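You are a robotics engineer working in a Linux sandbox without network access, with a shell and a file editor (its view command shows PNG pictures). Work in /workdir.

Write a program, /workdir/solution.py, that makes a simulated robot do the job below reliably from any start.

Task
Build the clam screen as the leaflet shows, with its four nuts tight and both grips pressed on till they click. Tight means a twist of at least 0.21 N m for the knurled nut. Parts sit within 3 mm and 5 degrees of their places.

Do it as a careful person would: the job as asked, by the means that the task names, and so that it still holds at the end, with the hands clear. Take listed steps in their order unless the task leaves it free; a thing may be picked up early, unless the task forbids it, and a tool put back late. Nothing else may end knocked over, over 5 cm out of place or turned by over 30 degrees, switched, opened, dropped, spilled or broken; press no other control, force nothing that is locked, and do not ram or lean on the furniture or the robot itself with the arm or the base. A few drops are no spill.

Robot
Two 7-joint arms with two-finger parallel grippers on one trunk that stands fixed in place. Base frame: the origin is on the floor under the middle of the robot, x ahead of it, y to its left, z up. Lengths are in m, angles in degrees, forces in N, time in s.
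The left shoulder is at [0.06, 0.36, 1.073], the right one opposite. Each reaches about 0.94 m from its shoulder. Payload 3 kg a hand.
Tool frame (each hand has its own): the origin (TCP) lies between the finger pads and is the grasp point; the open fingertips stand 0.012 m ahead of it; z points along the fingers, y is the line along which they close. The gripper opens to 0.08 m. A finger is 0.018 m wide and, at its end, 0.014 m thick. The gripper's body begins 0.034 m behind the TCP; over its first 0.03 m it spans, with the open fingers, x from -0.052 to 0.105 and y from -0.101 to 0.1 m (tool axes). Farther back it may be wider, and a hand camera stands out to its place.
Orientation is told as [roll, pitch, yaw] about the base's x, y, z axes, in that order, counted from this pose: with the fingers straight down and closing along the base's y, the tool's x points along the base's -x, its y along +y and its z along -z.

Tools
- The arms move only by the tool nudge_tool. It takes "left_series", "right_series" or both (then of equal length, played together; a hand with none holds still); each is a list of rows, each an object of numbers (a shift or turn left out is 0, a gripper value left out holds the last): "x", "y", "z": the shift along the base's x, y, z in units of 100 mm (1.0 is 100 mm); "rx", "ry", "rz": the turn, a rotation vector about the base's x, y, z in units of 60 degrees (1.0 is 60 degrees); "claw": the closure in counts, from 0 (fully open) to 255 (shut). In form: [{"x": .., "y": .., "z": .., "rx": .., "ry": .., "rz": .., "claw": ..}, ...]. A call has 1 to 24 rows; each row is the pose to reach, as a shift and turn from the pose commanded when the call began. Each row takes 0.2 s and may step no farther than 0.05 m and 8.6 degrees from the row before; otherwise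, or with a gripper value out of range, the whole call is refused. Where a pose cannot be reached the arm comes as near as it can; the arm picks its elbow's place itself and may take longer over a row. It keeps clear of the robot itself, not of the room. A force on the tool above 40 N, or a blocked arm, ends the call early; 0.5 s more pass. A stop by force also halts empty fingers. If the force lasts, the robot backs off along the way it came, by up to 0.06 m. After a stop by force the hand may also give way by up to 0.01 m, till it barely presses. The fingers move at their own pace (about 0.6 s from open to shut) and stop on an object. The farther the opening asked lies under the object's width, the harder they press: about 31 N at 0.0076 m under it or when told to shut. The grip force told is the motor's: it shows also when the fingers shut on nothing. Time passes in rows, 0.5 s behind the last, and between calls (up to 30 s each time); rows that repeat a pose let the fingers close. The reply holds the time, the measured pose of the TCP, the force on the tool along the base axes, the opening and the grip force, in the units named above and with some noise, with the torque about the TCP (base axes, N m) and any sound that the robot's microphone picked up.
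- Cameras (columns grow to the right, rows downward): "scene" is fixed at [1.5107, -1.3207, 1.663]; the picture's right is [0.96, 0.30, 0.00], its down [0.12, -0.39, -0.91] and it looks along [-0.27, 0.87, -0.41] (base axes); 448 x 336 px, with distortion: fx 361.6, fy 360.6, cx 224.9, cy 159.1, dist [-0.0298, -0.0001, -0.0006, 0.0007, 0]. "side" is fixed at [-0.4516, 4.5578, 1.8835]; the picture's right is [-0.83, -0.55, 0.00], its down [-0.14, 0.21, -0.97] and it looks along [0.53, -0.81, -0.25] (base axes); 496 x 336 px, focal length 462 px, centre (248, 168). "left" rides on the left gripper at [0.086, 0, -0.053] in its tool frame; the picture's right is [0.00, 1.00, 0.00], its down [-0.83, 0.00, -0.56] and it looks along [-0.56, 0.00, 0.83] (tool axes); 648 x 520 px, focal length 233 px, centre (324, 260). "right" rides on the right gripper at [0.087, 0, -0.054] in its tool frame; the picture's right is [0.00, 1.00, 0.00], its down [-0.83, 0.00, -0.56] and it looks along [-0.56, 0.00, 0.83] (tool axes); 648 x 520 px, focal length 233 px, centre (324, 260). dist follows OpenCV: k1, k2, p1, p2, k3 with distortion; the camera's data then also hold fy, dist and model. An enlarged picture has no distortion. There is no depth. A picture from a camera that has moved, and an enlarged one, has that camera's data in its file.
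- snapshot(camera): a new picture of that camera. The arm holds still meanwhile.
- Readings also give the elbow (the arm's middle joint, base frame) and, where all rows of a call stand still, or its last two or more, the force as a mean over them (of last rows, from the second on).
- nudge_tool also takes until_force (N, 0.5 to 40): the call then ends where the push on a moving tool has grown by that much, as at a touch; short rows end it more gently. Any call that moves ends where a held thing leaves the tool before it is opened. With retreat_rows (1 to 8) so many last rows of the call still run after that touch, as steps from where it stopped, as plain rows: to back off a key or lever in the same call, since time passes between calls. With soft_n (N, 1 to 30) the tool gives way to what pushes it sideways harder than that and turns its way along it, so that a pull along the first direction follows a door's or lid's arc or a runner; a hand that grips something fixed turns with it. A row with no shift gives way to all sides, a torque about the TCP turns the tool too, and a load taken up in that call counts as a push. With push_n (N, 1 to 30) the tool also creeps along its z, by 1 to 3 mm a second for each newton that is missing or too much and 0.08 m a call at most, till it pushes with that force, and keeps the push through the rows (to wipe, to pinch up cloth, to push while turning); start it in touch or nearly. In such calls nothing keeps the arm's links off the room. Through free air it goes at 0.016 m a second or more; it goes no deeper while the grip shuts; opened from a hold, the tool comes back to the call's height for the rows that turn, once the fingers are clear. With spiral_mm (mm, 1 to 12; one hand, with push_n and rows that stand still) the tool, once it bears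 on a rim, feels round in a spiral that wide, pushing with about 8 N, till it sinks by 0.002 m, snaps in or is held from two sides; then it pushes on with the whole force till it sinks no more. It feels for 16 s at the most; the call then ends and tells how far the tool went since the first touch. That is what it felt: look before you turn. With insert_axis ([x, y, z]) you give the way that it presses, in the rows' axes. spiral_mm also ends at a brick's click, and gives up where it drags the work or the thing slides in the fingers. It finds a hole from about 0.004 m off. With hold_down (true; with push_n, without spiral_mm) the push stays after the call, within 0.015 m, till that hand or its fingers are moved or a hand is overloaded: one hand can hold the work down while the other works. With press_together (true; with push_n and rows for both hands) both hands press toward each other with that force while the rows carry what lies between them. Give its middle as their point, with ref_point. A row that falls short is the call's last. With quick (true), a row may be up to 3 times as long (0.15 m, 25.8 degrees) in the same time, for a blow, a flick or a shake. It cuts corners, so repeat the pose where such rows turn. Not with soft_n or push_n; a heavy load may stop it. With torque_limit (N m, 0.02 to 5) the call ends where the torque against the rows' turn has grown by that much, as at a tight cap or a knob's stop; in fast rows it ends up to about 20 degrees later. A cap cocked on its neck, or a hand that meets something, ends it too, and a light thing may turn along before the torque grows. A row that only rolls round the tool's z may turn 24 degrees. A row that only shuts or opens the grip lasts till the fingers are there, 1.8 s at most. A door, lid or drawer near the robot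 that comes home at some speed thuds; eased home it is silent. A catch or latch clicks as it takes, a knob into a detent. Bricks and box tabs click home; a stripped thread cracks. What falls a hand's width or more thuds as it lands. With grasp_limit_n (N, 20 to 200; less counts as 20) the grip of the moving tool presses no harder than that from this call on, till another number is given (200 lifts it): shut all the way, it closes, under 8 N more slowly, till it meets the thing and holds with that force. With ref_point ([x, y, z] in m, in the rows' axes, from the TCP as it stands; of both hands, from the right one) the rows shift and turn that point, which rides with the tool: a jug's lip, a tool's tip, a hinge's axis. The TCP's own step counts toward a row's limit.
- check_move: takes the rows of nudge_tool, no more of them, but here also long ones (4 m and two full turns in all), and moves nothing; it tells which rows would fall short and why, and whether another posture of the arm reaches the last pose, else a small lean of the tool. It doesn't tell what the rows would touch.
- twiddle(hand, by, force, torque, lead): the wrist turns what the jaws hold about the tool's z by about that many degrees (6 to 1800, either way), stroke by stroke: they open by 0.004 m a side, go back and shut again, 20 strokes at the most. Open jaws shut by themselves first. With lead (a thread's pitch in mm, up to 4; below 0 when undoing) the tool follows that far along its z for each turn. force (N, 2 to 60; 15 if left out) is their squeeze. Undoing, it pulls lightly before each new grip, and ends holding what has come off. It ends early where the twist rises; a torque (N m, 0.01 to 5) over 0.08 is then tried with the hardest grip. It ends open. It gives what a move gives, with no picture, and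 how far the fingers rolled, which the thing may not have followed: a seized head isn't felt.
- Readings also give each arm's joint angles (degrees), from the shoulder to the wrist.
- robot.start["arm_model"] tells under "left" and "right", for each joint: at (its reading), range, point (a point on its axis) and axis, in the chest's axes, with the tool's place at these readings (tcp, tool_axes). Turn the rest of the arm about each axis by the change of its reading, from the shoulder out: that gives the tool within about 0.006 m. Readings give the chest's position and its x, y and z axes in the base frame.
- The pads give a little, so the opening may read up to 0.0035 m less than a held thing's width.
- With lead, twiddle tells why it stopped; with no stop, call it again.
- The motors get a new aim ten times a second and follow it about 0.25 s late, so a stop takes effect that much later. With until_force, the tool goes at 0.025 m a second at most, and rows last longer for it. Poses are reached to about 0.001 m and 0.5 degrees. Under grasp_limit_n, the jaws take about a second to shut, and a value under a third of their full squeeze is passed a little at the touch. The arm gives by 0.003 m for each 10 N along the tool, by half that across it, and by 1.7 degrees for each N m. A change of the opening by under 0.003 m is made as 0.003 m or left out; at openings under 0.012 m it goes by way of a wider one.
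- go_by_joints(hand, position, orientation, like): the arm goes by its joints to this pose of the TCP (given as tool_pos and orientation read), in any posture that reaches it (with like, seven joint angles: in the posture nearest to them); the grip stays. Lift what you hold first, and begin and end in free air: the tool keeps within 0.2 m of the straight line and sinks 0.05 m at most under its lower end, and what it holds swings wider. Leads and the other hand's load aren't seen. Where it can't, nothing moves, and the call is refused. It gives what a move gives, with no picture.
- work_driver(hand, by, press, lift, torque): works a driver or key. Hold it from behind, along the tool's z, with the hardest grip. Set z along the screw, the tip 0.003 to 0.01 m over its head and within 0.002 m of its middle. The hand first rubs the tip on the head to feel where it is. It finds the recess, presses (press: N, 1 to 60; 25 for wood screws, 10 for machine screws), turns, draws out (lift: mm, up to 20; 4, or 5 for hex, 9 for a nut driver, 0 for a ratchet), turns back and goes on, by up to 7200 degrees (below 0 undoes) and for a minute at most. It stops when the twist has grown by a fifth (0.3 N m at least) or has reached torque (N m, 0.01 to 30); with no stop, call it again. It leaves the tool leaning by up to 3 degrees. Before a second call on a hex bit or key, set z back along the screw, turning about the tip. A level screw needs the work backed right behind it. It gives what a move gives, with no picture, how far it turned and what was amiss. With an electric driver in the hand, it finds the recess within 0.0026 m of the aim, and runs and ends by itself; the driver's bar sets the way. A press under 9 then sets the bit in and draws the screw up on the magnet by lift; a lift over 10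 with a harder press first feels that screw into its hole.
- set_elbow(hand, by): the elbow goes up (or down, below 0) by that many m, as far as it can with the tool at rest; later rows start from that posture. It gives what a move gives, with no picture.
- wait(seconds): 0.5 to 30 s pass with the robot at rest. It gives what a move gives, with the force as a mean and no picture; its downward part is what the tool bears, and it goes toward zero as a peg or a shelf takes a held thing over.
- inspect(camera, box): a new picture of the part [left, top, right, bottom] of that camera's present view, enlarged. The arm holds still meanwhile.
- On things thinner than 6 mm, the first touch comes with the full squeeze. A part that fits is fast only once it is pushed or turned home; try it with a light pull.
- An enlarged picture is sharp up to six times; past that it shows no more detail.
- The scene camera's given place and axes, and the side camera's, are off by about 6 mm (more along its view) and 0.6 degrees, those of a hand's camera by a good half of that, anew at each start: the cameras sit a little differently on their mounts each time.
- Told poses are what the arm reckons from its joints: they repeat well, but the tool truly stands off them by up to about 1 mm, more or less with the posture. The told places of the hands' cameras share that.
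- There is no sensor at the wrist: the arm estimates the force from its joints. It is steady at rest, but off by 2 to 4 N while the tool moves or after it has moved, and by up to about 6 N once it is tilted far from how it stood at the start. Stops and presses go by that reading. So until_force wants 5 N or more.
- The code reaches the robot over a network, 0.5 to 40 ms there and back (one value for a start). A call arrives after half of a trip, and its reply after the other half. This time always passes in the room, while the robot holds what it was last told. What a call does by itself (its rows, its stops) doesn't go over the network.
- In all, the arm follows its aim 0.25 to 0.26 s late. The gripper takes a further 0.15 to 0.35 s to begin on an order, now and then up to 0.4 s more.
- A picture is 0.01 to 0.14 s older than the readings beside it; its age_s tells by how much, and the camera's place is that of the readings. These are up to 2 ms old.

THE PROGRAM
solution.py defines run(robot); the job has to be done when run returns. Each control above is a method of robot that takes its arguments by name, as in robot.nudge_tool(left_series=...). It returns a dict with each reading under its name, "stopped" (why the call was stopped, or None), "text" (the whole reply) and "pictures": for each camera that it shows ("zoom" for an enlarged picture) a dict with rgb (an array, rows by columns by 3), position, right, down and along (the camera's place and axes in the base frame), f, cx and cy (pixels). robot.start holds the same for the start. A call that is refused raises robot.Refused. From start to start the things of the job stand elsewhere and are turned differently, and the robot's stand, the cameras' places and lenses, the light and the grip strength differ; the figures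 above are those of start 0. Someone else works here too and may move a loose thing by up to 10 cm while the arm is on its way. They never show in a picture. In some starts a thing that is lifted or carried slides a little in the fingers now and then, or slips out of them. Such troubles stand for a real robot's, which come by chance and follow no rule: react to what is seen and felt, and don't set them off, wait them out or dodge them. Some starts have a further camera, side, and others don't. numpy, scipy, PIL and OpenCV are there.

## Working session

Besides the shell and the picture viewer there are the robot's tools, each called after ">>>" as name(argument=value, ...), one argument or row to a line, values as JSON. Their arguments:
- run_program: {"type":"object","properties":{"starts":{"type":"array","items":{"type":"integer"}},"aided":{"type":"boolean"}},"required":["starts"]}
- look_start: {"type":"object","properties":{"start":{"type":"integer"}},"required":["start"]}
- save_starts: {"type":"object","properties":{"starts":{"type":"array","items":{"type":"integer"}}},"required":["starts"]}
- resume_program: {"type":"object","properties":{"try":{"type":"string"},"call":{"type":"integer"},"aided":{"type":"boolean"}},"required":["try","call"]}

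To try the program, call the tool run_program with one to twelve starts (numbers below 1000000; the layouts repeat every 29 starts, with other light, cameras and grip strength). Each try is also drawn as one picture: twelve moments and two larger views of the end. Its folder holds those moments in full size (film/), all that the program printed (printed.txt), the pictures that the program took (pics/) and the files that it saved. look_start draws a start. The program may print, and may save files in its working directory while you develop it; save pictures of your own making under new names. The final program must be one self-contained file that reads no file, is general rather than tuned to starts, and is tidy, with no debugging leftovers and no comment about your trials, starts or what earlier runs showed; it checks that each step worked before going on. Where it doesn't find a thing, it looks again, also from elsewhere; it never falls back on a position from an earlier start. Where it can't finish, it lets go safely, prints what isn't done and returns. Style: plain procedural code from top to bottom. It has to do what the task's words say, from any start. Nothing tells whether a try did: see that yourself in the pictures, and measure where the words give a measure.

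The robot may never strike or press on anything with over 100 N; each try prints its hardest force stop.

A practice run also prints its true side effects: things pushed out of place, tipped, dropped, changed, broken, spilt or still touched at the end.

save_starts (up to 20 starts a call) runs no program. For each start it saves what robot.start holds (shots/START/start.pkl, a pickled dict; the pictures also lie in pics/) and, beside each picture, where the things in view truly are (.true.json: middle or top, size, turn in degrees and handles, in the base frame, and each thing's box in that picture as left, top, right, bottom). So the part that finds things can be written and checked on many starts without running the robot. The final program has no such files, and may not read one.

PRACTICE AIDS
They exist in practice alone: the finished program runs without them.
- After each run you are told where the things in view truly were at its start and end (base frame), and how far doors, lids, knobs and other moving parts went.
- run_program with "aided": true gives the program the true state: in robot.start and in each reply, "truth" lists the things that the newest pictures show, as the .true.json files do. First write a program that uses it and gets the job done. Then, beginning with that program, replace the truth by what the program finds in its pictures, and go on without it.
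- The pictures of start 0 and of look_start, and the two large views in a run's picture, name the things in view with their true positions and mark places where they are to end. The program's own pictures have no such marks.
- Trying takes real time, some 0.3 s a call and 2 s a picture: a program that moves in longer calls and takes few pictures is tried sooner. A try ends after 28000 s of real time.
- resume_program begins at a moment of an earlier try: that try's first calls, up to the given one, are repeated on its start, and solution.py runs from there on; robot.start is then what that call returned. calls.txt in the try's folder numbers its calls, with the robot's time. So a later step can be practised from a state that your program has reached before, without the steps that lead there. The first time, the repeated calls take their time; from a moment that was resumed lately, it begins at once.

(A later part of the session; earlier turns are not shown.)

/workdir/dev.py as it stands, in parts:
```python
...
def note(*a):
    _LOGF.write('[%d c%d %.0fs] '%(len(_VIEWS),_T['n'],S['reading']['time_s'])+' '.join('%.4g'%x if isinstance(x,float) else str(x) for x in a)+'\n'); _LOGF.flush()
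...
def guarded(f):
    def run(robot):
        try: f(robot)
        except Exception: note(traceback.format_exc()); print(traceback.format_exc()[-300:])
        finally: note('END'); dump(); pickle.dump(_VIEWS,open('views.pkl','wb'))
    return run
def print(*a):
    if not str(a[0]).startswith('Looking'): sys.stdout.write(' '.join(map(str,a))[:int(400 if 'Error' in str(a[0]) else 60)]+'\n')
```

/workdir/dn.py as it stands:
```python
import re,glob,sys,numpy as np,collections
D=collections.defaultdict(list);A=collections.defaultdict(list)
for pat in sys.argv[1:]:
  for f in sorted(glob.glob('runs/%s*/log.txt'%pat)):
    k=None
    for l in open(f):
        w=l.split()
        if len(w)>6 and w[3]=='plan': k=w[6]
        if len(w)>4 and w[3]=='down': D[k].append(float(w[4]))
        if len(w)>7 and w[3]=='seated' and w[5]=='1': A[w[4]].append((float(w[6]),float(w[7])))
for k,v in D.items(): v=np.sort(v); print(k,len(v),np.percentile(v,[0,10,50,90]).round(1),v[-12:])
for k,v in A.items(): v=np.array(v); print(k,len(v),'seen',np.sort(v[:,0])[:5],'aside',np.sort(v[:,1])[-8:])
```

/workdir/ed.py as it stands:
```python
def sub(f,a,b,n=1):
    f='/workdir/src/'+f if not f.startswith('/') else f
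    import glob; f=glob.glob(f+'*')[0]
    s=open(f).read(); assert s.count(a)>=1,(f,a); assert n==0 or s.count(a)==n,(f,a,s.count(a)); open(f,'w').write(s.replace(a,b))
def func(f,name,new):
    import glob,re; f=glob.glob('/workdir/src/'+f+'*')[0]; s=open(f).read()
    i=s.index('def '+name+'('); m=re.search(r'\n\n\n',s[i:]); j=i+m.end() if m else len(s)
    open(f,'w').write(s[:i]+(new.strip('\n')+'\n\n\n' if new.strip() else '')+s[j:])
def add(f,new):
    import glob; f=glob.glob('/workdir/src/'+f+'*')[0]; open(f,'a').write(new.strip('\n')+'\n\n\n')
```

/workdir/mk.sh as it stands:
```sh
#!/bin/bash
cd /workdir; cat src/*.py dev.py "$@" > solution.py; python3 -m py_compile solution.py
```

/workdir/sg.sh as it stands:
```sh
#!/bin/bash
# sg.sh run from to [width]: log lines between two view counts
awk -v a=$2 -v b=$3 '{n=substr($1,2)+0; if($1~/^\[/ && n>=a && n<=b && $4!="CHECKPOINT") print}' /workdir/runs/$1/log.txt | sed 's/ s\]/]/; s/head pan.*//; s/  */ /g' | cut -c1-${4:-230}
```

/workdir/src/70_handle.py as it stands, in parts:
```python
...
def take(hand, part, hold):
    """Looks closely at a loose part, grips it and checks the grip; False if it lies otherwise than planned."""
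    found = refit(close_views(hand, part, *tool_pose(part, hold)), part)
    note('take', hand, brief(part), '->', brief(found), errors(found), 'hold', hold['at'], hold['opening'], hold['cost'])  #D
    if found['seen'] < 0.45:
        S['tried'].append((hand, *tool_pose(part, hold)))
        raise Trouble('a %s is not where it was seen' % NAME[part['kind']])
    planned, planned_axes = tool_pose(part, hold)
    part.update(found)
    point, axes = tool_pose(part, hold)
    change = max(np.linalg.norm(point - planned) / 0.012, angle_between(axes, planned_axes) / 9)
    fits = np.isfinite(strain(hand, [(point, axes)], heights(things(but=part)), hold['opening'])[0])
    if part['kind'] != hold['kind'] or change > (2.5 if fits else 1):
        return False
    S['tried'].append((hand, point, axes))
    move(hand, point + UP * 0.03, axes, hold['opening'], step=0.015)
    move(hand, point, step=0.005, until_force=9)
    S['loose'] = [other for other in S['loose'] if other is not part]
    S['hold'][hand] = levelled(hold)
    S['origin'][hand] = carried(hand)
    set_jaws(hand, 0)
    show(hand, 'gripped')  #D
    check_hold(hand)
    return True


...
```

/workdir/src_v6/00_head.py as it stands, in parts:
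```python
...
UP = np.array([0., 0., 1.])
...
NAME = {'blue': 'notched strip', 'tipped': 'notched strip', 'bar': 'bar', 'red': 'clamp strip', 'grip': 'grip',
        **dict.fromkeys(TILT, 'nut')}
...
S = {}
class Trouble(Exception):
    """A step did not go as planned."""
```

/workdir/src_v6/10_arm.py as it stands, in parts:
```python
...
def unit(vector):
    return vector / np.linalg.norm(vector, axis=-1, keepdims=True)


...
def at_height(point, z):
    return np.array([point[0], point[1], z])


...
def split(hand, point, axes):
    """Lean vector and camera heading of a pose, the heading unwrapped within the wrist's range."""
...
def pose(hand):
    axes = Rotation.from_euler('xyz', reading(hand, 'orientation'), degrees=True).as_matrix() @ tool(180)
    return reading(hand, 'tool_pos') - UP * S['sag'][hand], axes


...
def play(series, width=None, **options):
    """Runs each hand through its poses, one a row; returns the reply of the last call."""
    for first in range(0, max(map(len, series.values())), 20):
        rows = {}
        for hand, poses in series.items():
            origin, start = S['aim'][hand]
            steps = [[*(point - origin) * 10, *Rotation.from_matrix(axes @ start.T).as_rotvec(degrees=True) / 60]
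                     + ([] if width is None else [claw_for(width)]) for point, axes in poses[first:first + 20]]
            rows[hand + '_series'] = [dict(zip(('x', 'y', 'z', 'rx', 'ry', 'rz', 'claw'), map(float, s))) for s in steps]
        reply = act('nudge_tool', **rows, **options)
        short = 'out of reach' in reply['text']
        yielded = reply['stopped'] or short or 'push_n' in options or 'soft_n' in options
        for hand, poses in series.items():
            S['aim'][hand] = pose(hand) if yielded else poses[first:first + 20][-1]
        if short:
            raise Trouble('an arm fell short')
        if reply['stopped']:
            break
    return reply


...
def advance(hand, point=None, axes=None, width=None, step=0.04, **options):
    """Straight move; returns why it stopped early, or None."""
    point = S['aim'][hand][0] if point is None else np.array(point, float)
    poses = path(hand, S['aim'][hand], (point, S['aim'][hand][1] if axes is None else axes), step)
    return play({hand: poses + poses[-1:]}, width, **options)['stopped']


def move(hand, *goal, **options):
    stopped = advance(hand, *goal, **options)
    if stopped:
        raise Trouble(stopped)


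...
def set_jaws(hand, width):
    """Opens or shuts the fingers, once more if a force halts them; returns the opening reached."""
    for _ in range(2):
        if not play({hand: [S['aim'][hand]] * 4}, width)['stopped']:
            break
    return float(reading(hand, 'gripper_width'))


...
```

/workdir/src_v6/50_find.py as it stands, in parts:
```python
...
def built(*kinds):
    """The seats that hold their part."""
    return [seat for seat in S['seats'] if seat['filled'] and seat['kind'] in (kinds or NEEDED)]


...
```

>>> run_program(
  starts=[48,45,32,64,95,126,157,188,203,234,265,299],
  aided=true,
)

```text
start 48: the program ran to its end; ended at 1723 s after 670 calls; force stops 0; side effects: none; picture: runs/031_start48/film.png
truly, at the start (base frame, m): screen frame middle [0.784, -0.124, 0.749], turned -94.0 degrees; notched strip middle [0.73, 0.129, 0.74], turned 0.0 degrees; clamp strip middle [0.73, 0.183, 0.736], turned 0.0 degrees; notched strip middle [0.73, 0.237, 0.74], turned 0.0 degrees; clamp strip middle [0.738, 0.333, 0.732], turned 168.0 degrees; screen bar middle [0.589, -0.405, 0.738], turned 1.0 degrees; screen bar middle [0.632, -0.404, 0.738], turned 1.0 degrees; screen bar middle [0.675, -0.403, 0.738], turned 1.0 degrees; screen bar middle [0.718, -0.402, 0.738], turned 1.0 degrees; screen bar middle [0.761, -0.401, 0.738], turned 1.0 degrees; screen bar middle [0.804, -0.4, 0.738], turned 1.0 degrees; screen bar middle [0.849, -0.399, 0.738], turned -179.0 degrees; hand grip middle [0.833, 0.073, 0.732], turned -3.0 degrees; hand grip middle [0.625, -0.117, 0.732], turned -87.0 degrees; knurled nut middle [0.617, 0.074, 0.729], turned -150.0 degrees; knurled nut middle [0.639, 0.005, 0.729], turned -149.0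 degrees
truly, at the end (base frame, m): screen frame middle [0.624, -0.069, 0.749], turned -89.0 degrees; notched strip middle [0.539, -0.071, 0.748], turned 91.0 degrees; clamp strip middle [0.539, -0.07, 0.76], turned -89.0 degrees; notched strip middle [0.709, -0.069, 0.748], turned -90.0 degrees; clamp strip middle [0.709, -0.069, 0.76], turned 90.0 degrees; screen bar middle [0.625, -0.135, 0.752], turned -89.0 degrees; screen bar middle [0.626, -0.168, 0.752], turned -89.0 degrees; screen bar middle [0.624, -0.103, 0.752], turned -89.0 degrees; screen bar middle [0.624, -0.07, 0.752], turned -89.0 degrees; screen bar middle [0.623, -0.036, 0.752], turned -89.0 degrees; screen bar middle [0.623, -0.004, 0.752], turned -90.0 degrees; screen bar middle [0.622, 0.03, 0.752], turned 91.0 degrees; hand grip middle [0.626, -0.207, 0.77], turned 59.0 degrees; hand grip middle [0.622, 0.069, 0.77], turned -77.0 degrees; knurled nut middle [0.707, 0.067, 0.774], turned -156.0 degrees; knurled nut middle [0.711, -0.203, 0.774], turned -133.0 degrees
The screen is built.

start 45: the program ran to its end; ended at 1697 s after 659 calls; force stops 0; side effects: none; picture: runs/031_start45/film.png
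truly, at the start (base frame, m): screen frame middle [0.79, 0.005, 0.749], turned -94.0 degrees; notched strip middle [0.7, 0.214, 0.74], turned -1.0 degrees; clamp strip middle [0.692, 0.494, 0.724], turned -170.0 degrees; notched strip middle [0.68, 0.295, 0.74], turned -14.0 degrees; clamp strip middle [0.703, 0.376, 0.736], turned -1.0 degrees; screen bar middle [0.618, -0.277, 0.738], turned -6.0 degrees; screen bar middle [0.661, -0.282, 0.738], turned -6.0 degrees; screen bar middle [0.704, -0.286, 0.738], turned -6.0 degrees; screen bar middle [0.747, -0.291, 0.738], turned -6.0 degrees; screen bar middle [0.789, -0.295, 0.738], turned -6.0 degrees; screen bar middle [0.832, -0.3, 0.738], turned -6.0 degrees; screen bar middle [0.876, -0.304, 0.738], turned 174.0 degrees; hand grip middle [0.545, -0.135, 0.732], turned 78.0 degrees; hand grip middle [0.614, -0.126, 0.732], turned -19.0 degrees; knurled nut middle [0.621, 0.125, 0.729], turned -178.0 degrees; knurled nut middle [0.635, -0.052, 0.729], turned -179.0 degrees
truly, at the end (base frame, m): screen frame middle [0.654, 0.019, 0.749], turned -95.0 degrees; notched strip middle [0.569, 0.025, 0.748], turned -94.0 degrees; clamp strip middle [0.57, 0.025, 0.76], turned 86.0 degrees; notched strip middle [0.74, 0.013, 0.748], turned -95.0 degrees; clamp strip middle [0.74, 0.013, 0.76], turned -94.0 degrees; screen bar middle [0.649, -0.047, 0.752], turned -94.0 degrees; screen bar middle [0.648, -0.08, 0.752], turned -94.0 degrees; screen bar middle [0.653, -0.014, 0.752], turned 86.0 degrees; screen bar middle [0.654, 0.019, 0.752], turned -94.0 degrees; screen bar middle [0.657, 0.052, 0.752], turned 86.0 degrees; screen bar middle [0.659, 0.085, 0.752], turned -94.0 degrees; screen bar middle [0.662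, 0.118, 0.752], turned 86.0 degrees; hand grip middle [0.665, 0.157, 0.77], turned -105.0 degrees; hand grip middle [0.643, -0.119, 0.77], turned 96.0 degrees; knurled nut middle [0.559, -0.109, 0.774], turned 166.0 degrees; knurled nut middle [0.75, 0.147, 0.774], turned -120.0 degrees
The screen is built.

start 32: the program ran to its end; ended at 1926 s after 751 calls; force stops 0; side effects: none; picture: runs/031_start32/film.png
truly, at the start (base frame, m): screen frame middle [0.816, -0.131, 0.749], turned -93.0 degrees; notched strip middle [0.799, 0.095, 0.74], turned 2.0 degrees; clamp strip middle [0.798, 0.149, 0.736], turned 2.0 degrees; notched strip middle [0.796, 0.203, 0.74], turned 2.0 degrees; clamp strip middle [0.794, 0.257, 0.736], turned 2.0 degrees; screen bar middle [0.628, -0.472, 0.738], turned 13.0 degrees; screen bar middle [0.67, -0.462, 0.738], turned 13.0 degrees; screen bar middle [0.712, -0.452, 0.738], turned 13.0 degrees; screen bar middle [0.754, -0.442, 0.738], turned 13.0 degrees; screen bar middle [0.796, -0.433, 0.738], turned 13.0 degrees; screen bar middle [0.838, -0.423, 0.738], turned 13.0 degrees; screen bar middle [0.881, -0.413, 0.738], turned -167.0 degrees; hand grip middle [0.608, 0.044, 0.732], turned -111.0 degrees; hand grip middle [0.641, -0.086, 0.732], turned 18.0 degrees; knurled nut middle [0.663, 0.034, 0.729], turned -132.0 degrees; knurled nut middle [0.605, 0.164, 0.729], turned -98.0 degrees
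truly, at the end (base frame, m): screen frame middle [0.67, -0.091, 0.749], turned -91.0 degrees; notched strip middle [0.585, -0.09, 0.748], turned 89.0 degrees; clamp strip middle [0.585, -0.09, 0.76], turned -91.0 degrees; notched strip middle [0.756, -0.092, 0.748], turned -91.0 degrees; clamp strip middle [0.755, -0.093, 0.76], turned -91.0 degrees; screen bar middle [0.67, -0.19, 0.752], turned -91.0 degrees; screen bar middle [0.67, -0.157, 0.752], turned -91.0 degrees; screen bar middle [0.67, -0.124, 0.752], turned -91.0 degrees; screen bar middle [0.67, -0.091, 0.752], turned 89.0 degrees; screen bar middle [0.671, -0.058, 0.752], turned 89.0 degrees; screen bar middle [0.671, -0.026, 0.752], turned 89.0 degrees; screen bar middle [0.67, 0.008, 0.752], turned -91.0 degrees; hand grip middle [0.672, 0.047, 0.77], turned 102.0 degrees; hand grip middle [0.669, -0.229, 0.77], turned -101.0 degrees; knurled nut middle [0.757, 0.043, 0.774], turned -120.0 degrees; knurled nut middle [0.587, 0.045, 0.774], turned 24.0 degrees
The screen is built.

start 64: the program ran to its end; ended at 1832 s after 695 calls; force stops 0; side effects: none; picture: runs/031_start64/film.png
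truly, at the start (base frame, m): screen frame middle [0.779, 0.083, 0.749], turned -87.0 degrees; notched strip middle [0.739, 0.298, 0.74], turned 10.0 degrees; clamp strip middle [0.73, 0.351, 0.736], turned 10.0 degrees; notched strip middle [0.72, 0.405, 0.74], turned 10.0 degrees; clamp strip middle [0.711, 0.458, 0.736], turned 10.0 degrees; screen bar middle [0.578, -0.286, 0.738], turned -5.0 degrees; screen bar middle [0.621, -0.29, 0.738], turned -5.0 degrees; screen bar middle [0.664, -0.294, 0.738], turned -5.0 degrees; screen bar middle [0.707, -0.298, 0.738], turned -5.0 degrees; screen bar middle [0.75, -0.302, 0.738], turned -5.0 degrees; screen bar middle [0.792, -0.306, 0.738], turned -5.0 degrees; screen bar middle [0.837, -0.311, 0.738], turned 175.0 degrees; hand grip middle [0.567, 0.065, 0.732], turned -162.0 degrees; hand grip middle [0.92, -0.234, 0.732], turned -168.0 degrees; knurled nut middle [0.676, -0.109, 0.729], turned 95.0 degrees; knurled nut middle [0.892, -0.126, 0.729], turned 86.0 degrees
truly, at the end (base frame, m): screen frame middle [0.663, 0.019, 0.749], turned -86.0 degrees; notched strip middle [0.577, 0.014, 0.748], turned -86.0 degrees; clamp strip middle [0.577, 0.013, 0.76], turned -86.0 degrees; notched strip middle [0.747, 0.024, 0.748], turned -87.0 degrees; clamp strip middle [0.747, 0.024, 0.76], turned -87.0 degrees; screen bar middle [0.667, -0.047, 0.752], turned -87.0 degrees; screen bar middle [0.669, -0.079, 0.752], turned -87.0 degrees; screen bar middle [0.664, -0.014, 0.752], turned -87.0 degrees; screen bar middle [0.662, 0.019, 0.752], turned -86.0 degrees; screen bar middle [0.66, 0.052, 0.752], turned -87.0 degrees; screen bar middle [0.657, 0.085, 0.752], turned -86.0 degrees; screen bar middle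 [0.656, 0.118, 0.752], turned 93.0 degrees; hand grip middle [0.654, 0.156, 0.77], turned 91.0 degrees; hand grip middle [0.671, -0.119, 0.77], turned -79.0 degrees; knurled nut middle [0.756, -0.111, 0.774], turned -8.0 degrees; knurled nut middle [0.586, -0.122, 0.774], turned 147.0 degrees
The screen is built.

start 95: the program ran to its end; ended at 1858 s after 679 calls; force stops 0; side effects: none; picture: runs/031_start95/film.png
truly, at the start (base frame, m): screen frame middle [0.779, 0.001, 0.749], turned -89.0 degrees; notched strip middle [0.738, 0.203, 0.74], turned 7.0 degrees; clamp strip middle [0.772, 0.266, 0.736], turned 3.0 degrees; notched strip middle [0.733, 0.443, 0.728], turned -5.0 degrees; clamp strip middle [0.866, 0.32, 0.736], turned 179.0 degrees; screen bar middle [0.677, -0.317, 0.738], turned 1.0 degrees; screen bar middle [0.72, -0.317, 0.738], turned 1.0 degrees; screen bar middle [0.763, -0.316, 0.738], turned 1.0 degrees; screen bar middle [0.806, -0.315, 0.738], turned 1.0 degrees; screen bar middle [0.849, -0.314, 0.738], turned 1.0 degrees; screen bar middle [0.892, -0.314, 0.738], turned 1.0 degrees; screen bar middle [0.936, -0.313, 0.738], turned -179.0 degrees; hand grip middle [0.536, -0.092, 0.732], turned -39.0 degrees; hand grip middle [0.581, -0.006, 0.732], turned -90.0 degrees; knurled nut middle [0.627, -0.037, 0.729], turned -1.0 degrees; knurled nut middle [0.611, 0.061, 0.729], turned 93.0 degrees
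truly, at the end (base frame, m): screen frame middle [0.658, -0.03, 0.749], turned -82.0 degrees; notched strip middle [0.574, -0.043, 0.748], turned 98.0 degrees; clamp strip middle [0.742, -0.018, 0.76], turned -82.0 degrees; notched strip middle [0.742, -0.019, 0.748], turned -82.0 degrees; clamp strip middle [0.574, -0.043, 0.76], turned 98.0 degrees; screen bar middle [0.668, -0.096, 0.752], turned -82.0 degrees; screen bar middle [0.673, -0.128, 0.752], turned -82.0 degrees; screen bar middle [0.663, -0.064, 0.752], turned -82.0 degrees; screen bar middle [0.658, -0.031, 0.752], turned 98.0 degrees; screen bar middle [0.653, 0.002, 0.752], turned 98.0 degrees; screen bar middle [0.648, 0.035, 0.752], turned -82.0 degrees; screen bar middle [0.645, 0.067, 0.752], turned 98.0 degrees; hand grip middle [0.638, 0.106, 0.77], turned -67.0 degrees; hand grip middle [0.677, -0.167, 0.77], turned 88.0 degrees; knurled nut middle [0.761, -0.152, 0.774], turned 120.0 degrees; knurled nut middle [0.723, 0.115, 0.774], turned 71.0 degrees
The screen is built.

start 126: the program ran to its end; ended at 1742 s after 659 calls; force stops 0; side effects: none; picture: runs/031_start126/film.png
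truly, at the start (base frame, m): screen frame middle [0.787, -0.007, 0.749], turned -90.0 degrees; notched strip middle [0.798, 0.244, 0.74], turned 0.0 degrees; clamp strip middle [0.799, 0.298, 0.736], turned 0.0 degrees; notched strip middle [0.799, 0.352, 0.74], turned 0.0 degrees; clamp strip middle [0.749, 0.414, 0.734], turned 175.0 degrees; screen bar middle [0.655, -0.398, 0.738], turned 18.0 degrees; screen bar middle [0.696, -0.385, 0.738], turned 18.0 degrees; screen bar middle [0.737, -0.372, 0.738], turned 18.0 degrees; screen bar middle [0.778, -0.358, 0.738], turned 18.0 degrees; screen bar middle [0.819, -0.345, 0.738], turned 18.0 degrees; screen bar middle [0.86, -0.332, 0.738], turned 18.0 degrees; screen bar middle [0.902, -0.318, 0.738], turned -162.0 degrees; hand grip middle [0.731, 0.174, 0.732], turned 176.0 degrees; hand grip middle [0.617, -0.009, 0.732], turned -91.0 degrees; knurled nut middle [0.655, 0.16, 0.729], turned 23.0 degrees; knurled nut middle [0.555, -0.063, 0.729], turned 133.0 degrees
truly, at the end (base frame, m): screen frame middle [0.642, -0.022, 0.749], turned -90.0 degrees; notched strip middle [0.556, -0.023, 0.748], turned -90.0 degrees; clamp strip middle [0.727, -0.022, 0.76], turned -90.0 degrees; notched strip middle [0.727, -0.022, 0.748], turned -90.0 degrees; clamp strip middle [0.557, -0.023, 0.76], turned -89.0 degrees; screen bar middle [0.643, -0.088, 0.752], turned -89.0 degrees; screen bar middle [0.642, -0.121, 0.752], turned -89.0 degrees; screen bar middle [0.642, -0.055, 0.752], turned -89.0 degrees; screen bar middle [0.642, -0.022, 0.752], turned -89.0 degrees; screen bar middle [0.64, 0.01, 0.752], turned 91.0 degrees; screen bar middle [0.64, 0.043, 0.752], turned 91.0 degrees; screen bar middle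 [0.641, 0.076, 0.752], turned -89.0 degrees; hand grip middle [0.643, -0.16, 0.77], turned -102.0 degrees; hand grip middle [0.641, 0.116, 0.77], turned -98.0 degrees; knurled nut middle [0.556, 0.112, 0.774], turned 143.0 degrees; knurled nut middle [0.728, -0.157, 0.774], turned -74.0 degrees
The screen is built.

start 157: the program ran to its end; ended at 1743 s after 659 calls; force stops 0; side effects: none; picture: runs/031_start157/film.png
truly, at the start (base frame, m): screen frame middle [0.775, -0.081, 0.749], turned -86.0 degrees; notched strip middle [0.739, 0.133, 0.74], turned -7.0 degrees; clamp strip middle [0.745, 0.186, 0.736], turned -7.0 degrees; notched strip middle [0.752, 0.24, 0.74], turned -7.0 degrees; clamp strip middle [0.706, 0.373, 0.727], turned 143.0 degrees; screen bar middle [0.599, -0.429, 0.738], turned 3.0 degrees; screen bar middle [0.642, -0.427, 0.738], turned 3.0 degrees; screen bar middle [0.685, -0.425, 0.738], turned 3.0 degrees; screen bar middle [0.728, -0.422, 0.738], turned 3.0 degrees; screen bar middle [0.771, -0.42, 0.738], turned 3.0 degrees; screen bar middle [0.814, -0.418, 0.738], turned 3.0 degrees; screen bar middle [0.858, -0.416, 0.738], turned -177.0 degrees; hand grip middle [0.552, 0.074, 0.732], turned -72.0 degrees; hand grip middle [0.564, -0.016, 0.732], turned -155.0 degrees; knurled nut middle [0.63, -0.242, 0.729], turned 133.0 degrees; knurled nut middle [0.622, 0.064, 0.729], turned 67.0 degrees
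truly, at the end (base frame, m): screen frame middle [0.629, -0.061, 0.749], turned -88.0 degrees; notched strip middle [0.544, -0.064, 0.748], turned 91.0 degrees; clamp strip middle [0.714, -0.058, 0.76], turned -89.0 degrees; notched strip middle [0.714, -0.058, 0.748], turned -88.0 degrees; clamp strip middle [0.544, -0.063, 0.76], turned 92.0 degrees; screen bar middle [0.629, -0.028, 0.752], turned -88.0 degrees; screen bar middle [0.632, -0.16, 0.752], turned -88.0 degrees; screen bar middle [0.629, -0.061, 0.752], turned 92.0 degrees; screen bar middle [0.631, -0.127, 0.752], turned -88.0 degrees; screen bar middle [0.63, -0.094, 0.752], turned 92.0 degrees; screen bar middle [0.627, 0.005, 0.752], turned -88.0 degrees; screen bar middle [0.627, 0.038, 0.752], turned -88.0 degrees; hand grip middle [0.633, -0.199, 0.77], turned 60.0 degrees; hand grip middle [0.625, 0.077, 0.77], turned -100.0 degrees; knurled nut middle [0.71, 0.077, 0.774], turned 60.0 degrees; knurled nut middle [0.548, -0.198, 0.774], turned 8.0 degrees
The screen is built.

start 188: the program ran to its end; ended at 1791 s after 694 calls; force stops 0; side effects: none; picture: runs/031_start188/film.png
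truly, at the start (base frame, m): screen frame middle [0.775, -0.024, 0.749], turned -90.0 degrees; notched strip middle [0.744, 0.163, 0.74], turned -1.0 degrees; clamp strip middle [0.744, 0.217, 0.736], turned -1.0 degrees; notched strip middle [0.745, 0.271, 0.74], turned -1.0 degrees; clamp strip middle [0.717, 0.41, 0.724], turned -167.0 degrees; screen bar middle [0.659, -0.383, 0.738], turned 2.0 degrees; screen bar middle [0.702, -0.382, 0.738], turned 2.0 degrees; screen bar middle [0.745, -0.38, 0.738], turned 2.0 degrees; screen bar middle [0.788, -0.378, 0.738], turned 2.0 degrees; screen bar middle [0.831, -0.376, 0.738], turned 2.0 degrees; screen bar middle [0.874, -0.374, 0.738], turned 2.0 degrees; screen bar middle [0.918, -0.372, 0.738], turned -178.0 degrees; hand grip middle [0.624, -0.039, 0.732], turned -70.0 degrees; hand grip middle [0.579, -0.29, 0.732], turned 30.0 degrees; knurled nut middle [0.58, 0.029, 0.729], turned 22.0 degrees; knurled nut middle [0.561, 0.11, 0.729], turned 127.0 degrees
truly, at the end (base frame, m): screen frame middle [0.634, -0.041, 0.749], turned -89.0 degrees; notched strip middle [0.548, -0.042, 0.748], turned 91.0 degrees; clamp strip middle [0.72, -0.04, 0.76], turned -89.0 degrees; notched strip middle [0.719, -0.04, 0.748], turned -89.0 degrees; clamp strip middle [0.549, -0.041, 0.76], turned 91.0 degrees; screen bar middle [0.636, -0.139, 0.752], turned -89.0 degrees; screen bar middle [0.634, -0.107, 0.752], turned -89.0 degrees; screen bar middle [0.634, -0.074, 0.752], turned -89.0 degrees; screen bar middle [0.634, -0.041, 0.752], turned -89.0 degrees; screen bar middle [0.633, -0.008, 0.752], turned -89.0 degrees; screen bar middle [0.633, 0.025, 0.752], turned 91.0 degrees; screen bar middle [0.633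, 0.059, 0.752], turned -89.0 degrees; hand grip middle [0.632, 0.097, 0.77], turned 92.0 degrees; hand grip middle [0.636, -0.179, 0.77], turned -89.0 degrees; knurled nut middle [0.548, 0.093, 0.774], turned -120.0 degrees; knurled nut middle [0.717, 0.095, 0.774], turned 20.0 degrees
The screen is built.

start 203: the program ran to its end; ended at 1848 s after 650 calls; force stops 0; side effects: none; picture: runs/031_start203/film.png
truly, at the start (base frame, m): screen frame middle [0.874, -0.042, 0.749], turned 100.0 degrees; notched strip middle [0.786, 0.16, 0.74], turned -1.0 degrees; clamp strip middle [0.787, 0.214, 0.736], turned -1.0 degrees; notched strip middle [0.787, 0.268, 0.74], turned -1.0 degrees; clamp strip middle [0.78, 0.438, 0.724], turned -151.0 degrees; screen bar middle [0.65, -0.438, 0.738], turned 19.0 degrees; screen bar middle [0.691, -0.424, 0.738], turned 19.0 degrees; screen bar middle [0.732, -0.411, 0.738], turned 19.0 degrees; screen bar middle [0.773, -0.397, 0.738], turned 19.0 degrees; screen bar middle [0.814, -0.383, 0.738], turned 19.0 degrees; screen bar middle [0.854, -0.37, 0.738], turned 19.0 degrees; screen bar middle [0.896, -0.356, 0.738], turned -161.0 degrees; hand grip middle [0.683, 0.015, 0.732], turned 91.0 degrees; hand grip middle [0.581, -0.054, 0.732], turned 36.0 degrees; knurled nut middle [0.593, 0.175, 0.729], turned -103.0 degrees; knurled nut middle [0.621, 0.025, 0.729], turned -101.0 degrees
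truly, at the end (base frame, m): screen frame middle [0.678, -0.019, 0.749], turned 91.0 degrees; notched strip middle [0.592, -0.02, 0.748], turned 91.0 degrees; clamp strip middle [0.763, -0.019, 0.76], turned -89.0 degrees; notched strip middle [0.763, -0.019, 0.748], turned -89.0 degrees; clamp strip middle [0.593, -0.02, 0.76], turned 91.0 degrees; screen bar middle [0.679, -0.118, 0.752], turned -90.0 degrees; screen bar middle [0.679, -0.085, 0.752], turned -90.0 degrees; screen bar middle [0.678, -0.052, 0.752], turned 90.0 degrees; screen bar middle [0.677, -0.019, 0.752], turned 91.0 degrees; screen bar middle [0.677, 0.014, 0.752], turned 91.0 degrees; screen bar middle [0.676, 0.046, 0.752], turned 90.0 degrees; screen bar middle [0.676, 0.08, 0.752], turned -90.0 degrees; hand grip middle [0.676, 0.119, 0.77], turned 106.0 degrees; hand grip middle [0.679, -0.157, 0.77], turned -88.0 degrees; knurled nut middle [0.591, 0.115, 0.774], turned 162.0 degrees; knurled nut middle [0.761, 0.117, 0.774], turned -136.0 degrees
The screen is built.

start 234: the program ran to its end; ended at 1915 s after 729 calls; force stops 0; side effects: none; picture: runs/031_start234/film.png
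truly, at the start (base frame, m): screen frame middle [0.776, 0.0, 0.749], turned 92.0 degrees; notched strip middle [0.743, 0.445, 0.728], turned 2.0 degrees; clamp strip middle [0.747, 0.266, 0.736], turned 9.0 degrees; notched strip middle [0.739, 0.32, 0.74], turned 9.0 degrees; clamp strip middle [0.731, 0.373, 0.736], turned 9.0 degrees; screen bar middle [0.651, -0.288, 0.738], turned -6.0 degrees; screen bar middle [0.693, -0.292, 0.738], turned -6.0 degrees; screen bar middle [0.736, -0.296, 0.738], turned -6.0 degrees; screen bar middle [0.779, -0.3, 0.738], turned -6.0 degrees; screen bar middle [0.822, -0.304, 0.738], turned -6.0 degrees; screen bar middle [0.865, -0.308, 0.738], turned -6.0 degrees; screen bar middle [0.909, -0.313, 0.738], turned 174.0 degrees; hand grip middle [0.604, 0.03, 0.732], turned 154.0 degrees; hand grip middle [0.591, -0.104, 0.732], turned 93.0 degrees; knurled nut middle [0.572, -0.195, 0.729], turned 60.0 degrees; knurled nut middle [0.639, -0.034, 0.729], turned 101.0 degrees
truly, at the end (base frame, m): screen frame middle [0.656, -0.002, 0.749], turned 92.0 degrees; notched strip middle [0.571, -0.005, 0.748], turned -88.0 degrees; clamp strip middle [0.571, -0.005, 0.76], turned -88.0 degrees; notched strip middle [0.742, 0.0, 0.748], turned -88.0 degrees; clamp strip middle [0.742, 0.0, 0.76], turned -88.0 degrees; screen bar middle [0.658, -0.069, 0.752], turned 92.0 degrees; screen bar middle [0.66, -0.102, 0.752], turned -88.0 degrees; screen bar middle [0.658, -0.036, 0.752], turned -88.0 degrees; screen bar middle [0.656, -0.003, 0.752], turned -88.0 degrees; screen bar middle [0.656, 0.03, 0.752], turned -88.0 degrees; screen bar middle [0.655, 0.063, 0.752], turned -88.0 degrees; screen bar middle [0.653,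 0.096, 0.752], turned 92.0 degrees; hand grip middle [0.652, 0.136, 0.77], turned 80.0 degrees; hand grip middle [0.66, -0.14, 0.77], turned -74.0 degrees; knurled nut middle [0.745, -0.135, 0.774], turned -156.0 degrees; knurled nut middle [0.575, -0.14, 0.774], turned -66.0 degrees
The screen is built.

start 265: the program ran to its end; ended at 1761 s after 667 calls; force stops 0; side effects: none; picture: runs/031_start265/film.png
truly, at the start (base frame, m): screen frame middle [0.805, -0.177, 0.749], turned 10.0 degrees; notched strip middle [0.835, 0.139, 0.74], turned -4.0 degrees; clamp strip middle [0.838, 0.192, 0.736], turned -4.0 degrees; notched strip middle [0.842, 0.246, 0.74], turned -4.0 degrees; clamp strip middle [0.808, 0.36, 0.732], turned -159.0 degrees; screen bar middle [0.677, -0.418, 0.738], turned -6.0 degrees; screen bar middle [0.719, -0.423, 0.738], turned -6.0 degrees; screen bar middle [0.762, -0.428, 0.738], turned -6.0 degrees; screen bar middle [0.805, -0.433, 0.738], turned -6.0 degrees; screen bar middle [0.848, -0.438, 0.738], turned -6.0 degrees; screen bar middle [0.89, -0.442, 0.738], turned -6.0 degrees; screen bar middle [0.934, -0.447, 0.738], turned 174.0 degrees; hand grip middle [0.596, -0.15, 0.732], turned 62.0 degrees; hand grip middle [0.623, 0.049, 0.732], turned -19.0 degrees; knurled nut middle [0.596, -0.283, 0.729], turned 119.0 degrees; knurled nut middle [0.65, 0.108, 0.729], turned 12.0 degrees
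truly, at the end (base frame, m): screen frame middle [0.668, -0.051, 0.749], turned 89.0 degrees; notched strip middle [0.582, -0.05, 0.748], turned 89.0 degrees; clamp strip middle [0.752, -0.053, 0.76], turned -91.0 degrees; notched strip middle [0.753, -0.053, 0.748], turned -91.0 degrees; clamp strip middle [0.583, -0.051, 0.76], turned -91.0 degrees; screen bar middle [0.667, -0.15, 0.752], turned -91.0 degrees; screen bar middle [0.666, -0.117, 0.752], turned -91.0 degrees; screen bar middle [0.668, -0.084, 0.752], turned -91.0 degrees; screen bar middle [0.668, -0.051, 0.752], turned -91.0 degrees; screen bar middle [0.669, -0.019, 0.752], turned -91.0 degrees; screen bar middle [0.669, 0.015, 0.752], turned -91.0 degrees; screen bar middle [0.669, 0.047, 0.752], turned 89.0 degrees; hand grip middle [0.666, -0.189, 0.77], turned -81.0 degrees; hand grip middle [0.669, 0.087, 0.77], turned 77.0 degrees; knurled nut middle [0.751, -0.187, 0.774], turned -69.0 degrees; knurled nut middle [0.581, -0.185, 0.774], turned -15.0 degrees
The screen is built.

start 299: the program ran to its end; ended at 1680 s after 654 calls; force stops 0; side effects: none; picture: runs/031_start299/film.png
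truly, at the start (base frame, m): screen frame middle [0.797, -0.084, 0.749], turned -98.0 degrees; notched strip middle [0.753, 0.174, 0.74], turned 0.0 degrees; clamp strip middle [0.855, 0.222, 0.736], turned 2.0 degrees; notched strip middle [0.813, 0.275, 0.737], turned 0.0 degrees; clamp strip middle [0.673, 0.399, 0.727], turned -33.0 degrees; screen bar middle [0.646, -0.371, 0.738], turned -5.0 degrees; screen bar middle [0.689, -0.375, 0.738], turned -5.0 degrees; screen bar middle [0.732, -0.379, 0.738], turned -5.0 degrees; screen bar middle [0.774, -0.383, 0.738], turned -5.0 degrees; screen bar middle [0.817, -0.387, 0.738], turned -5.0 degrees; screen bar middle [0.86, -0.391, 0.738], turned -5.0 degrees; screen bar middle [0.904, -0.395, 0.738], turned 175.0 degrees; hand grip middle [0.59, 0.082, 0.732], turned 108.0 degrees; hand grip middle [0.546, -0.217, 0.732], turned -141.0 degrees; knurled nut middle [0.568, -0.086, 0.729], turned -126.0 degrees; knurled nut middle [0.634, -0.088, 0.729], turned -92.0 degrees
truly, at the end (base frame, m): screen frame middle [0.635, -0.031, 0.749], turned -92.0 degrees; notched strip middle [0.551, -0.027, 0.748], turned -93.0 degrees; clamp strip middle [0.551, -0.027, 0.76], turned -92.0 degrees; notched strip middle [0.721, -0.035, 0.748], turned -92.0 degrees; clamp strip middle [0.721, -0.035, 0.76], turned -92.0 degrees; screen bar middle [0.632, -0.097, 0.752], turned -93.0 degrees; screen bar middle [0.631, -0.13, 0.752], turned -93.0 degrees; screen bar middle [0.634, -0.064, 0.752], turned -93.0 degrees; screen bar middle [0.637, -0.031, 0.752], turned -93.0 degrees; screen bar middle [0.638, 0.002, 0.752], turned -93.0 degrees; screen bar middle [0.64, 0.035, 0.752], turned -93.0 degrees; screen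 bar middle [0.641, 0.068, 0.752], turned -93.0 degrees; hand grip middle [0.63, -0.169, 0.77], turned 85.0 degrees; hand grip middle [0.641, 0.107, 0.77], turned -105.0 degrees; knurled nut middle [0.726, 0.1, 0.774], turned -140.0 degrees; knurled nut middle [0.715, -0.169, 0.774], turned -126.0 degrees
The screen is built.
```

```bash
cd /workdir; python3 lg.py 031 900 | sed 's/  */ /g; s/|[LR]ba@[0-9]* /b/g; s/tw //g; s/!heard: snap!/snap/g; s/nudge_tool//g'; python3 dn.py 031; grep -h "twists" runs/031*/log.txt | awk '{print $5,$6,$7,$8,$9,$10,$11,$12}' | sed 's/False/0/g; s/True/1/g; s/[][,]//g' | awk '{k=$2$3$4$5" "$6$7$8; c[k]++; f[k]=f[k]" "int($1)} END{for(k in c) print k,c[k],f[k]}'; grep -h "twiddle" runs/031*/log.txt | sed 's/.*twiddle . \[ *//' | awk '{print $3}' | tr -d ']' | sort -n | sed -n '1,3p;$p'
```

```text
32 |sh@17 |sh@19 |sh@21 |sh@23 |sh@25 ! 6 (right hand): the held thing left t! <<stopped in row 6 (right hand): the held thin@27 c100>> |sh@31 |DRAG |Lbl@37 |Lbl@43 bbbbbbb|Lre@84 ! 6 (left hand): the held thing left th! <<stopped in row 6 (left hand): the held thing@87 c341>> |Lre@91 |Lre@97 |Lnu@103 6.3 T |Rnu@108 6.4 T |Lnu@113 ! 5 (left hand): the held thing left th! <<stopped in row 5 (left hand): the held thing@115 c525>> |sh@119 |sh@122 |Lnu@125 6.3 T |Rnu@130 5.6 T |Lgr@135 7.4 t0.4 snap p-1.1 |Rgr@141 8.4 t1.0 snap p-0.4 END 1926s
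45 |sh@18 |sh@20 |sh@22 |sh@24 |sh@26 |DRAG |Lbl@32 |Lbl@38 bbbbbbb|Lre@79 |Lre@85 |Lnu@91 6.2 T |Rnu@96 6.3 T |Rnu@101 5.8 T |Lnu@106 5.9 T |Rgr@111 7.8 t-0.3 snap p-1.4 |Lgr@117 8.4 t-0.5 snap p-1.8 END 1697s
48 |sh@18 |sh@20 |sh@22 |sh@24 |sh@26 |sh@28 |DRAG |Lbl@34 |Lbl@40 bbbbbbb|Lre@81 |Lre@87 |Lnu@93 5.0 T |Rnu@98 6.3 T |Lnu@103 6.3 T |Rnu@108 6.2 T |Rgr@113 8.1 t-0.3 snap p-1.5 |Lgr@119 7.9 t0.4 snap p-0.9 END 1723s
64 |sh@17 |sh@19 |sh@21 |sh@23 |DRAG |Lbl@29 |Lbl@35 bbbbbbb|Lre@76 |Lre@82 |Lnu@88 5.3 T |Rnu@93 6.5 T T |Lnu@99 6.6 T |sh@104 |Rnu@106 6.3 T |Lgr@111 7.4 t-1.3 snap p-2.4 |sh@117 |Rgr@119 8.3 t0.3 snap p-1.0 END 1832s
95 |sh@17 |sh@19 |sh@21 |sh@23 |sh@25 |DRAG |Lbl@31 |Lbl@37 bdrawn bbbbbb|Lre@78 |Lre@84 |Lnu@90 5.8 T |Rnu@95 <<stopped in row 7 (right hand): the force on @97 c423>> |Rnu@101 6.0 T |Rnu@106 6.0 T |Lnu@111 6.2 T |Rgr@116 8.2 t0.1 snap p-1.2 |Lgr@122 7.9 t0.3 snap p-1.1 END 1858s
126 |sh@17 |sh@19 |sh@21 |sh@23 |DRAG |Lbl@29 |Lbl@35 bbbbbbb|Lre@76 |Lre@82 |Lnu@88 6.4 T |Rnu@93 6.4 T |Lnu@98 6.4 T |Rnu@103 5.9 T |Rgr@108 8.2 t0.1 snap p-1.3 |sh@114 |Rgr@116 8.4 t0.2 snap p-1.2 END 1742s
157 |sh@17 |sh@19 |sh@21 |sh@23 |sh@25 |DRAG |Lbl@31 |Lbl@37 bbbbbbb|Lre@78 |Lre@84 |Lnu@90 6.7 T |Rnu@95 5.0 T |Rnu@100 5.9 T |Lnu@105 6.1 T |Rgr@110 8.6 t0.2 snap p-0.9 |Lgr@116 8.7 t-0.5 snap p-1.8 END 1742s
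188 |sh@18 |sh@20 |sh@22 |sh@24 |DRAG |Lbl@30 |Lbl@36 bdrawn bbbbbb|Lre@77 |Lre@83 |Lnu@89 5.9 T |Rnu@94 ! 5 (right hand): the held thing left t! <<stopped in row 5 (right hand): the held thin@96 c409>> |sh@100 |sh@103 |Rnu@106 6.0 T |Lnu@111 6.1 T |sh@116 |Rnu@118 6.1 T |Lgr@123 7.7 t-0.1 snap p-1.4 |Rgr@129 8.4 t-0.7 snap p-1.9 END 1791s
203 |sh@17 |sh@19 |sh@21 |sh@23 |DRAG |Lbl@29 |Lbl@35 bbbbbbb|Lre@76 |Lre@82 |Lnu@88 6.2 T |Rnu@93 6.1 T |Lnu@98 5.8 T |Rnu@103 6.2 T |Lgr@108 8.3 t0.2 snap p-1.0 |Rgr@114 8.5 t-0.3 snap p-1.5 END 1848s
234 |sh@18 |sh@20 |sh@22 |sh@24 |sh@26 |DRAG |Lbl@32 |Lbl@38 bbbbbbb|Lre@79 |Lre@85 ! 4 (left hand): the held thing left th! <<stopped in row 4 (left hand): the held thing@88 c342>> |Lre@92 |Lnu@98 ! 5 (left hand): the held thing left th! <<stopped in row 5 (left hand): the held thing@100 c386>> |sh@104 |sh@107 |Lnu@110 5.9 T |Rnu@115 6.7 T |Rnu@120 6.0 T |Lnu@125 6.3 T |Lgr@130 7.6 t0.1 snap p-1.2 |Rgr@136 8.0 t0.4 snap p-0.9 END 1915s
265 |sh@17 |sh@19 |sh@21 |sh@23 |sh@25 |DRAG |DRAG |Lbl@35 |Lbl@41 bdrawn bbbbbb|Lre@82 |Lre@88 |Lnu@94 6.4 T |Rnu@99 5.6 T |Rnu@104 6.0 T |Lnu@109 5.6 T |Lgr@114 7.9 t0.3 snap p-1.0 |Rgr@120 8.4 t0.0 snap p-1.4 END 1761s
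299 |sh@17 |sh@19 |sh@21 |sh@23 |sh@25 |DRAG |Lbl@31 |Lbl@37 bbbbbbb|Lre@78 |Lre@84 |Lnu@90 5.7 T |Rnu@95 6.0 T |Lnu@100 5.8 T |Rnu@105 5.8 T |Rgr@110 7.8 t-0.4 snap p-1.7 |Lgr@116 8.3 t-0.1 snap p-1.3 END 1680s
blue 24 [-1.2 -0.7 -0.4  0.1] [-0.3 -0.3 -0.3 -0.2 -0.2 -0.2 -0.1 -0.1 -0.   0.1  0.3  0.5]
bar 84 [-1.  -0.4  0.1  1. ] [0.9 0.9 0.9 1.  1.1 1.2 1.4 1.4 1.6 1.6 1.7 2.5]
red 24 [-1.1 -0.6 -0.2  0.5] [-0.2 -0.2 -0.1 -0.1 -0.1 -0.1 -0.   0.2  0.4  0.6  0.7  1.2]
nut 48 [5.  5.6 6.1 6.4] [6.3 6.3 6.3 6.4 6.4 6.4 6.4 6.4 6.5 6.6 6.7 6.7]
grip 24 [7.4 7.6 8.2 8.5] [8.2 8.3 8.3 8.3 8.4 8.4 8.4 8.4 8.4 8.5 8.6 8.7]
blue 24 seen [0.76 0.84 1.   1.   1.  ] aside [0.9 0.9 1.  1.  1.1 1.1 1.2 2.6]
bar 84 seen [0.83 0.83 0.83 0.83 0.83] aside [1.7 1.7 1.7 1.8 1.8 1.9 2.  2.7]
red 24 seen [0.96 0.98 0.99 0.99 1.  ] aside [1.4 1.4 1.5 1.7 1.7 2.2 2.4 2.5]
0000 011 2  36 22
0000 100 1  32
0000 101 2  26 32
0000 110 2  37 26
0000 111 42  30 31 30 31 39 39 39 39 34 34 34 33 42 43 43 43 37 37 25 26 37 37 36 36 23 23 23 31 31 31 31 31 31 30 31 32 32 31 36 35 36 36
0.7796
0.7803
0.7805
0.7873
```

```bash
cd /workdir; ./sg.sh 031_start95 97 97 330 | tail -3; cat > dr.py <<'EOF'
import re,glob,sys,collections
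C=collections.Counter();n=0;pert=0
for f in sorted(glob.glob('runs/02[258]*/log.txt')+glob.glob('runs/03[1-9]*/log.txt')+glob.glob('runs/0[4-9]*/log.txt')):
    k=None;n+=1;any_=0
    for l in open(f):
        w=l.split()
        if len(w)>6 and w[3]=='take': k=w[5]
        if 'TROUBLE' in l:
            t=re.sub(r'stopped in row \d+ \(\w+ hand\): ','',l.split('TROUBLE ')[1])[:32]; C[(t,k)]+=1;any_=1
    pert+=any_
print(n,pert)
for k,v in sorted(C.items()): print(k,v)
EOF
python3 dr.py
```

```text
[97 c421 939s] lie {'nut': '1.000', 'leaning': '0.964', 'on edge': '0.955', 'upturned': '0.915'}
[97 c421 939s] take right nut [ 0.6 -0.26 0.729] y145.49 t0.0 -> nut [ 0.5942 -0.261 0.729 ] y145.49 t0.0 seen 0.98 miss 0.37 E-0,1,0 t0 hold [0. 0. 0.0055] 0.042 1.688
[97 c423 943s] TROUBLE stopped in row 7 (right hand): the force on the tool changed by as much as was asked; the commanded pose now lies on the row's line, as far along as the tool got move < take < fill < build
48 31
('a bar does not go into its seat ', 'bar') 1
('a clamp strip does not go into i', 'red') 1
('a clamp strip is not in sight fi', 'red') 4
('a clamp strip is not seen in its', 'red') 1
('a clamp strip is not where it wa', 'red') 1
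('a grip cannot be moved shift_par', 'nut') 5
('a nut cannot be moved shift_part', 'nut') 1
('a nut does not get tight screw_d', 'nut') 2
('a nut does not go into its seat ', 'nut') 3
('a nut is not in sight fill < bui', 'nut') 6
('a nut is not on its stud screw_d', 'nut') 1
('a nut is not on its stud tighten', 'nut') 2
('a nut is not where it was seen t', 'nut') 6
('an arm fell short play < advance', 'nut') 1
('an arm fell short play < travel ', 'grip') 6
('an arm fell short play < travel ', 'nut') 5
('an arm fell short play < travel ', 'on') 1
('the arm was blocked (forearm on ', 'nut') 1
('the fingers do not hold the grip', 'grip') 3
('the fingers do not hold the nut ', 'nut') 7
('the force on the tool changed by', 'grip') 5
('the force on the tool changed by', 'nut') 2
('the force on the tool passed its', 'grip') 1
('the force on the tool passed its', 'leaning') 1
('the force on the tool passed its', 'nut') 1
('the frame is not where it was se', 'red') 2
('the hands cannot get at a clamp ', 'red') 3
('the hands cannot get at a grip f', 'grip') 6
('the hands cannot get at a notche', 'blue') 2
('the held thing left the tool; th', 'blue') 2
('the held thing left the tool; th', 'grip') 3
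('the held thing left the tool; th', 'nut') 14
('the held thing left the tool; th', 'red') 4
('the nut has left the fingers car', 'nut') 1
('the work does not advance build\n', 'grip') 1
('the work does not advance build\n', 'leaning') 1
('the work does not advance build\n', 'on') 1
```

```bash
cd /workdir; cat > p7.py <<'XEOF'
from ed import *
sub('70',"""    move(hand, point, step=0.005, until_force=9)
    S['loose'] =""","""    if advance(hand, point, step=0.005, until_force=9) and pose(hand)[0][2] > point[2] + 0.003:
        raise Trouble('the fingers do not get round the %s' % NAME[part['kind']])
    S['loose'] =""")
XEOF
python3 p7.py; cat > e7.py <<'EOF'
_lift=lift; _N={}; _R=[]
def lift(hand):
    _lift(hand)
    if not _R: _R.append(np.random.default_rng(int(abs(S['frame']['at'][1])*1e6)))
    r=_R[0]; k=S['hold'][hand]['kind']
    if k in ('blue','bar','red') or k=='grip' and len(built('nut'))==4:
        n=_N[k]=_N.get(k,0)+1
        if k+'*' not in _N: _N[k+'*']={'blue':[r.integers(1,3)],'bar':[r.integers(1,4),r.integers(5,9)],'red':[r.integers(1,3)],'grip':[1,3]}[k]
        if n in _N[k+'*']:
            p,a=S['aim'][hand]; d=unit(at_height(S['frame']['at']-p,0))*r.uniform(0,0.13)
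            q=at_height(p,p[2]+r.uniform(0.03,0.075))
            move(hand,q); note('!! DROP',k,np.linalg.norm(d).round(2))
            if np.linalg.norm(d)>0.04: advance(hand,q+d*0.6,step=0.03)
            advance(hand,q+d,width=0.06,step=0.015)
            set_jaws(hand,0.06); set_jaws(hand,0)
            raise Trouble('dropped')
def screw_down(hand,seat):
    seat['fast']=True; move(hand,S['aim'][hand][0]+UP*0.04,step=0.02)
run=guarded(run)
EOF
./mk.sh e7.py
```

```text
(no output)
```

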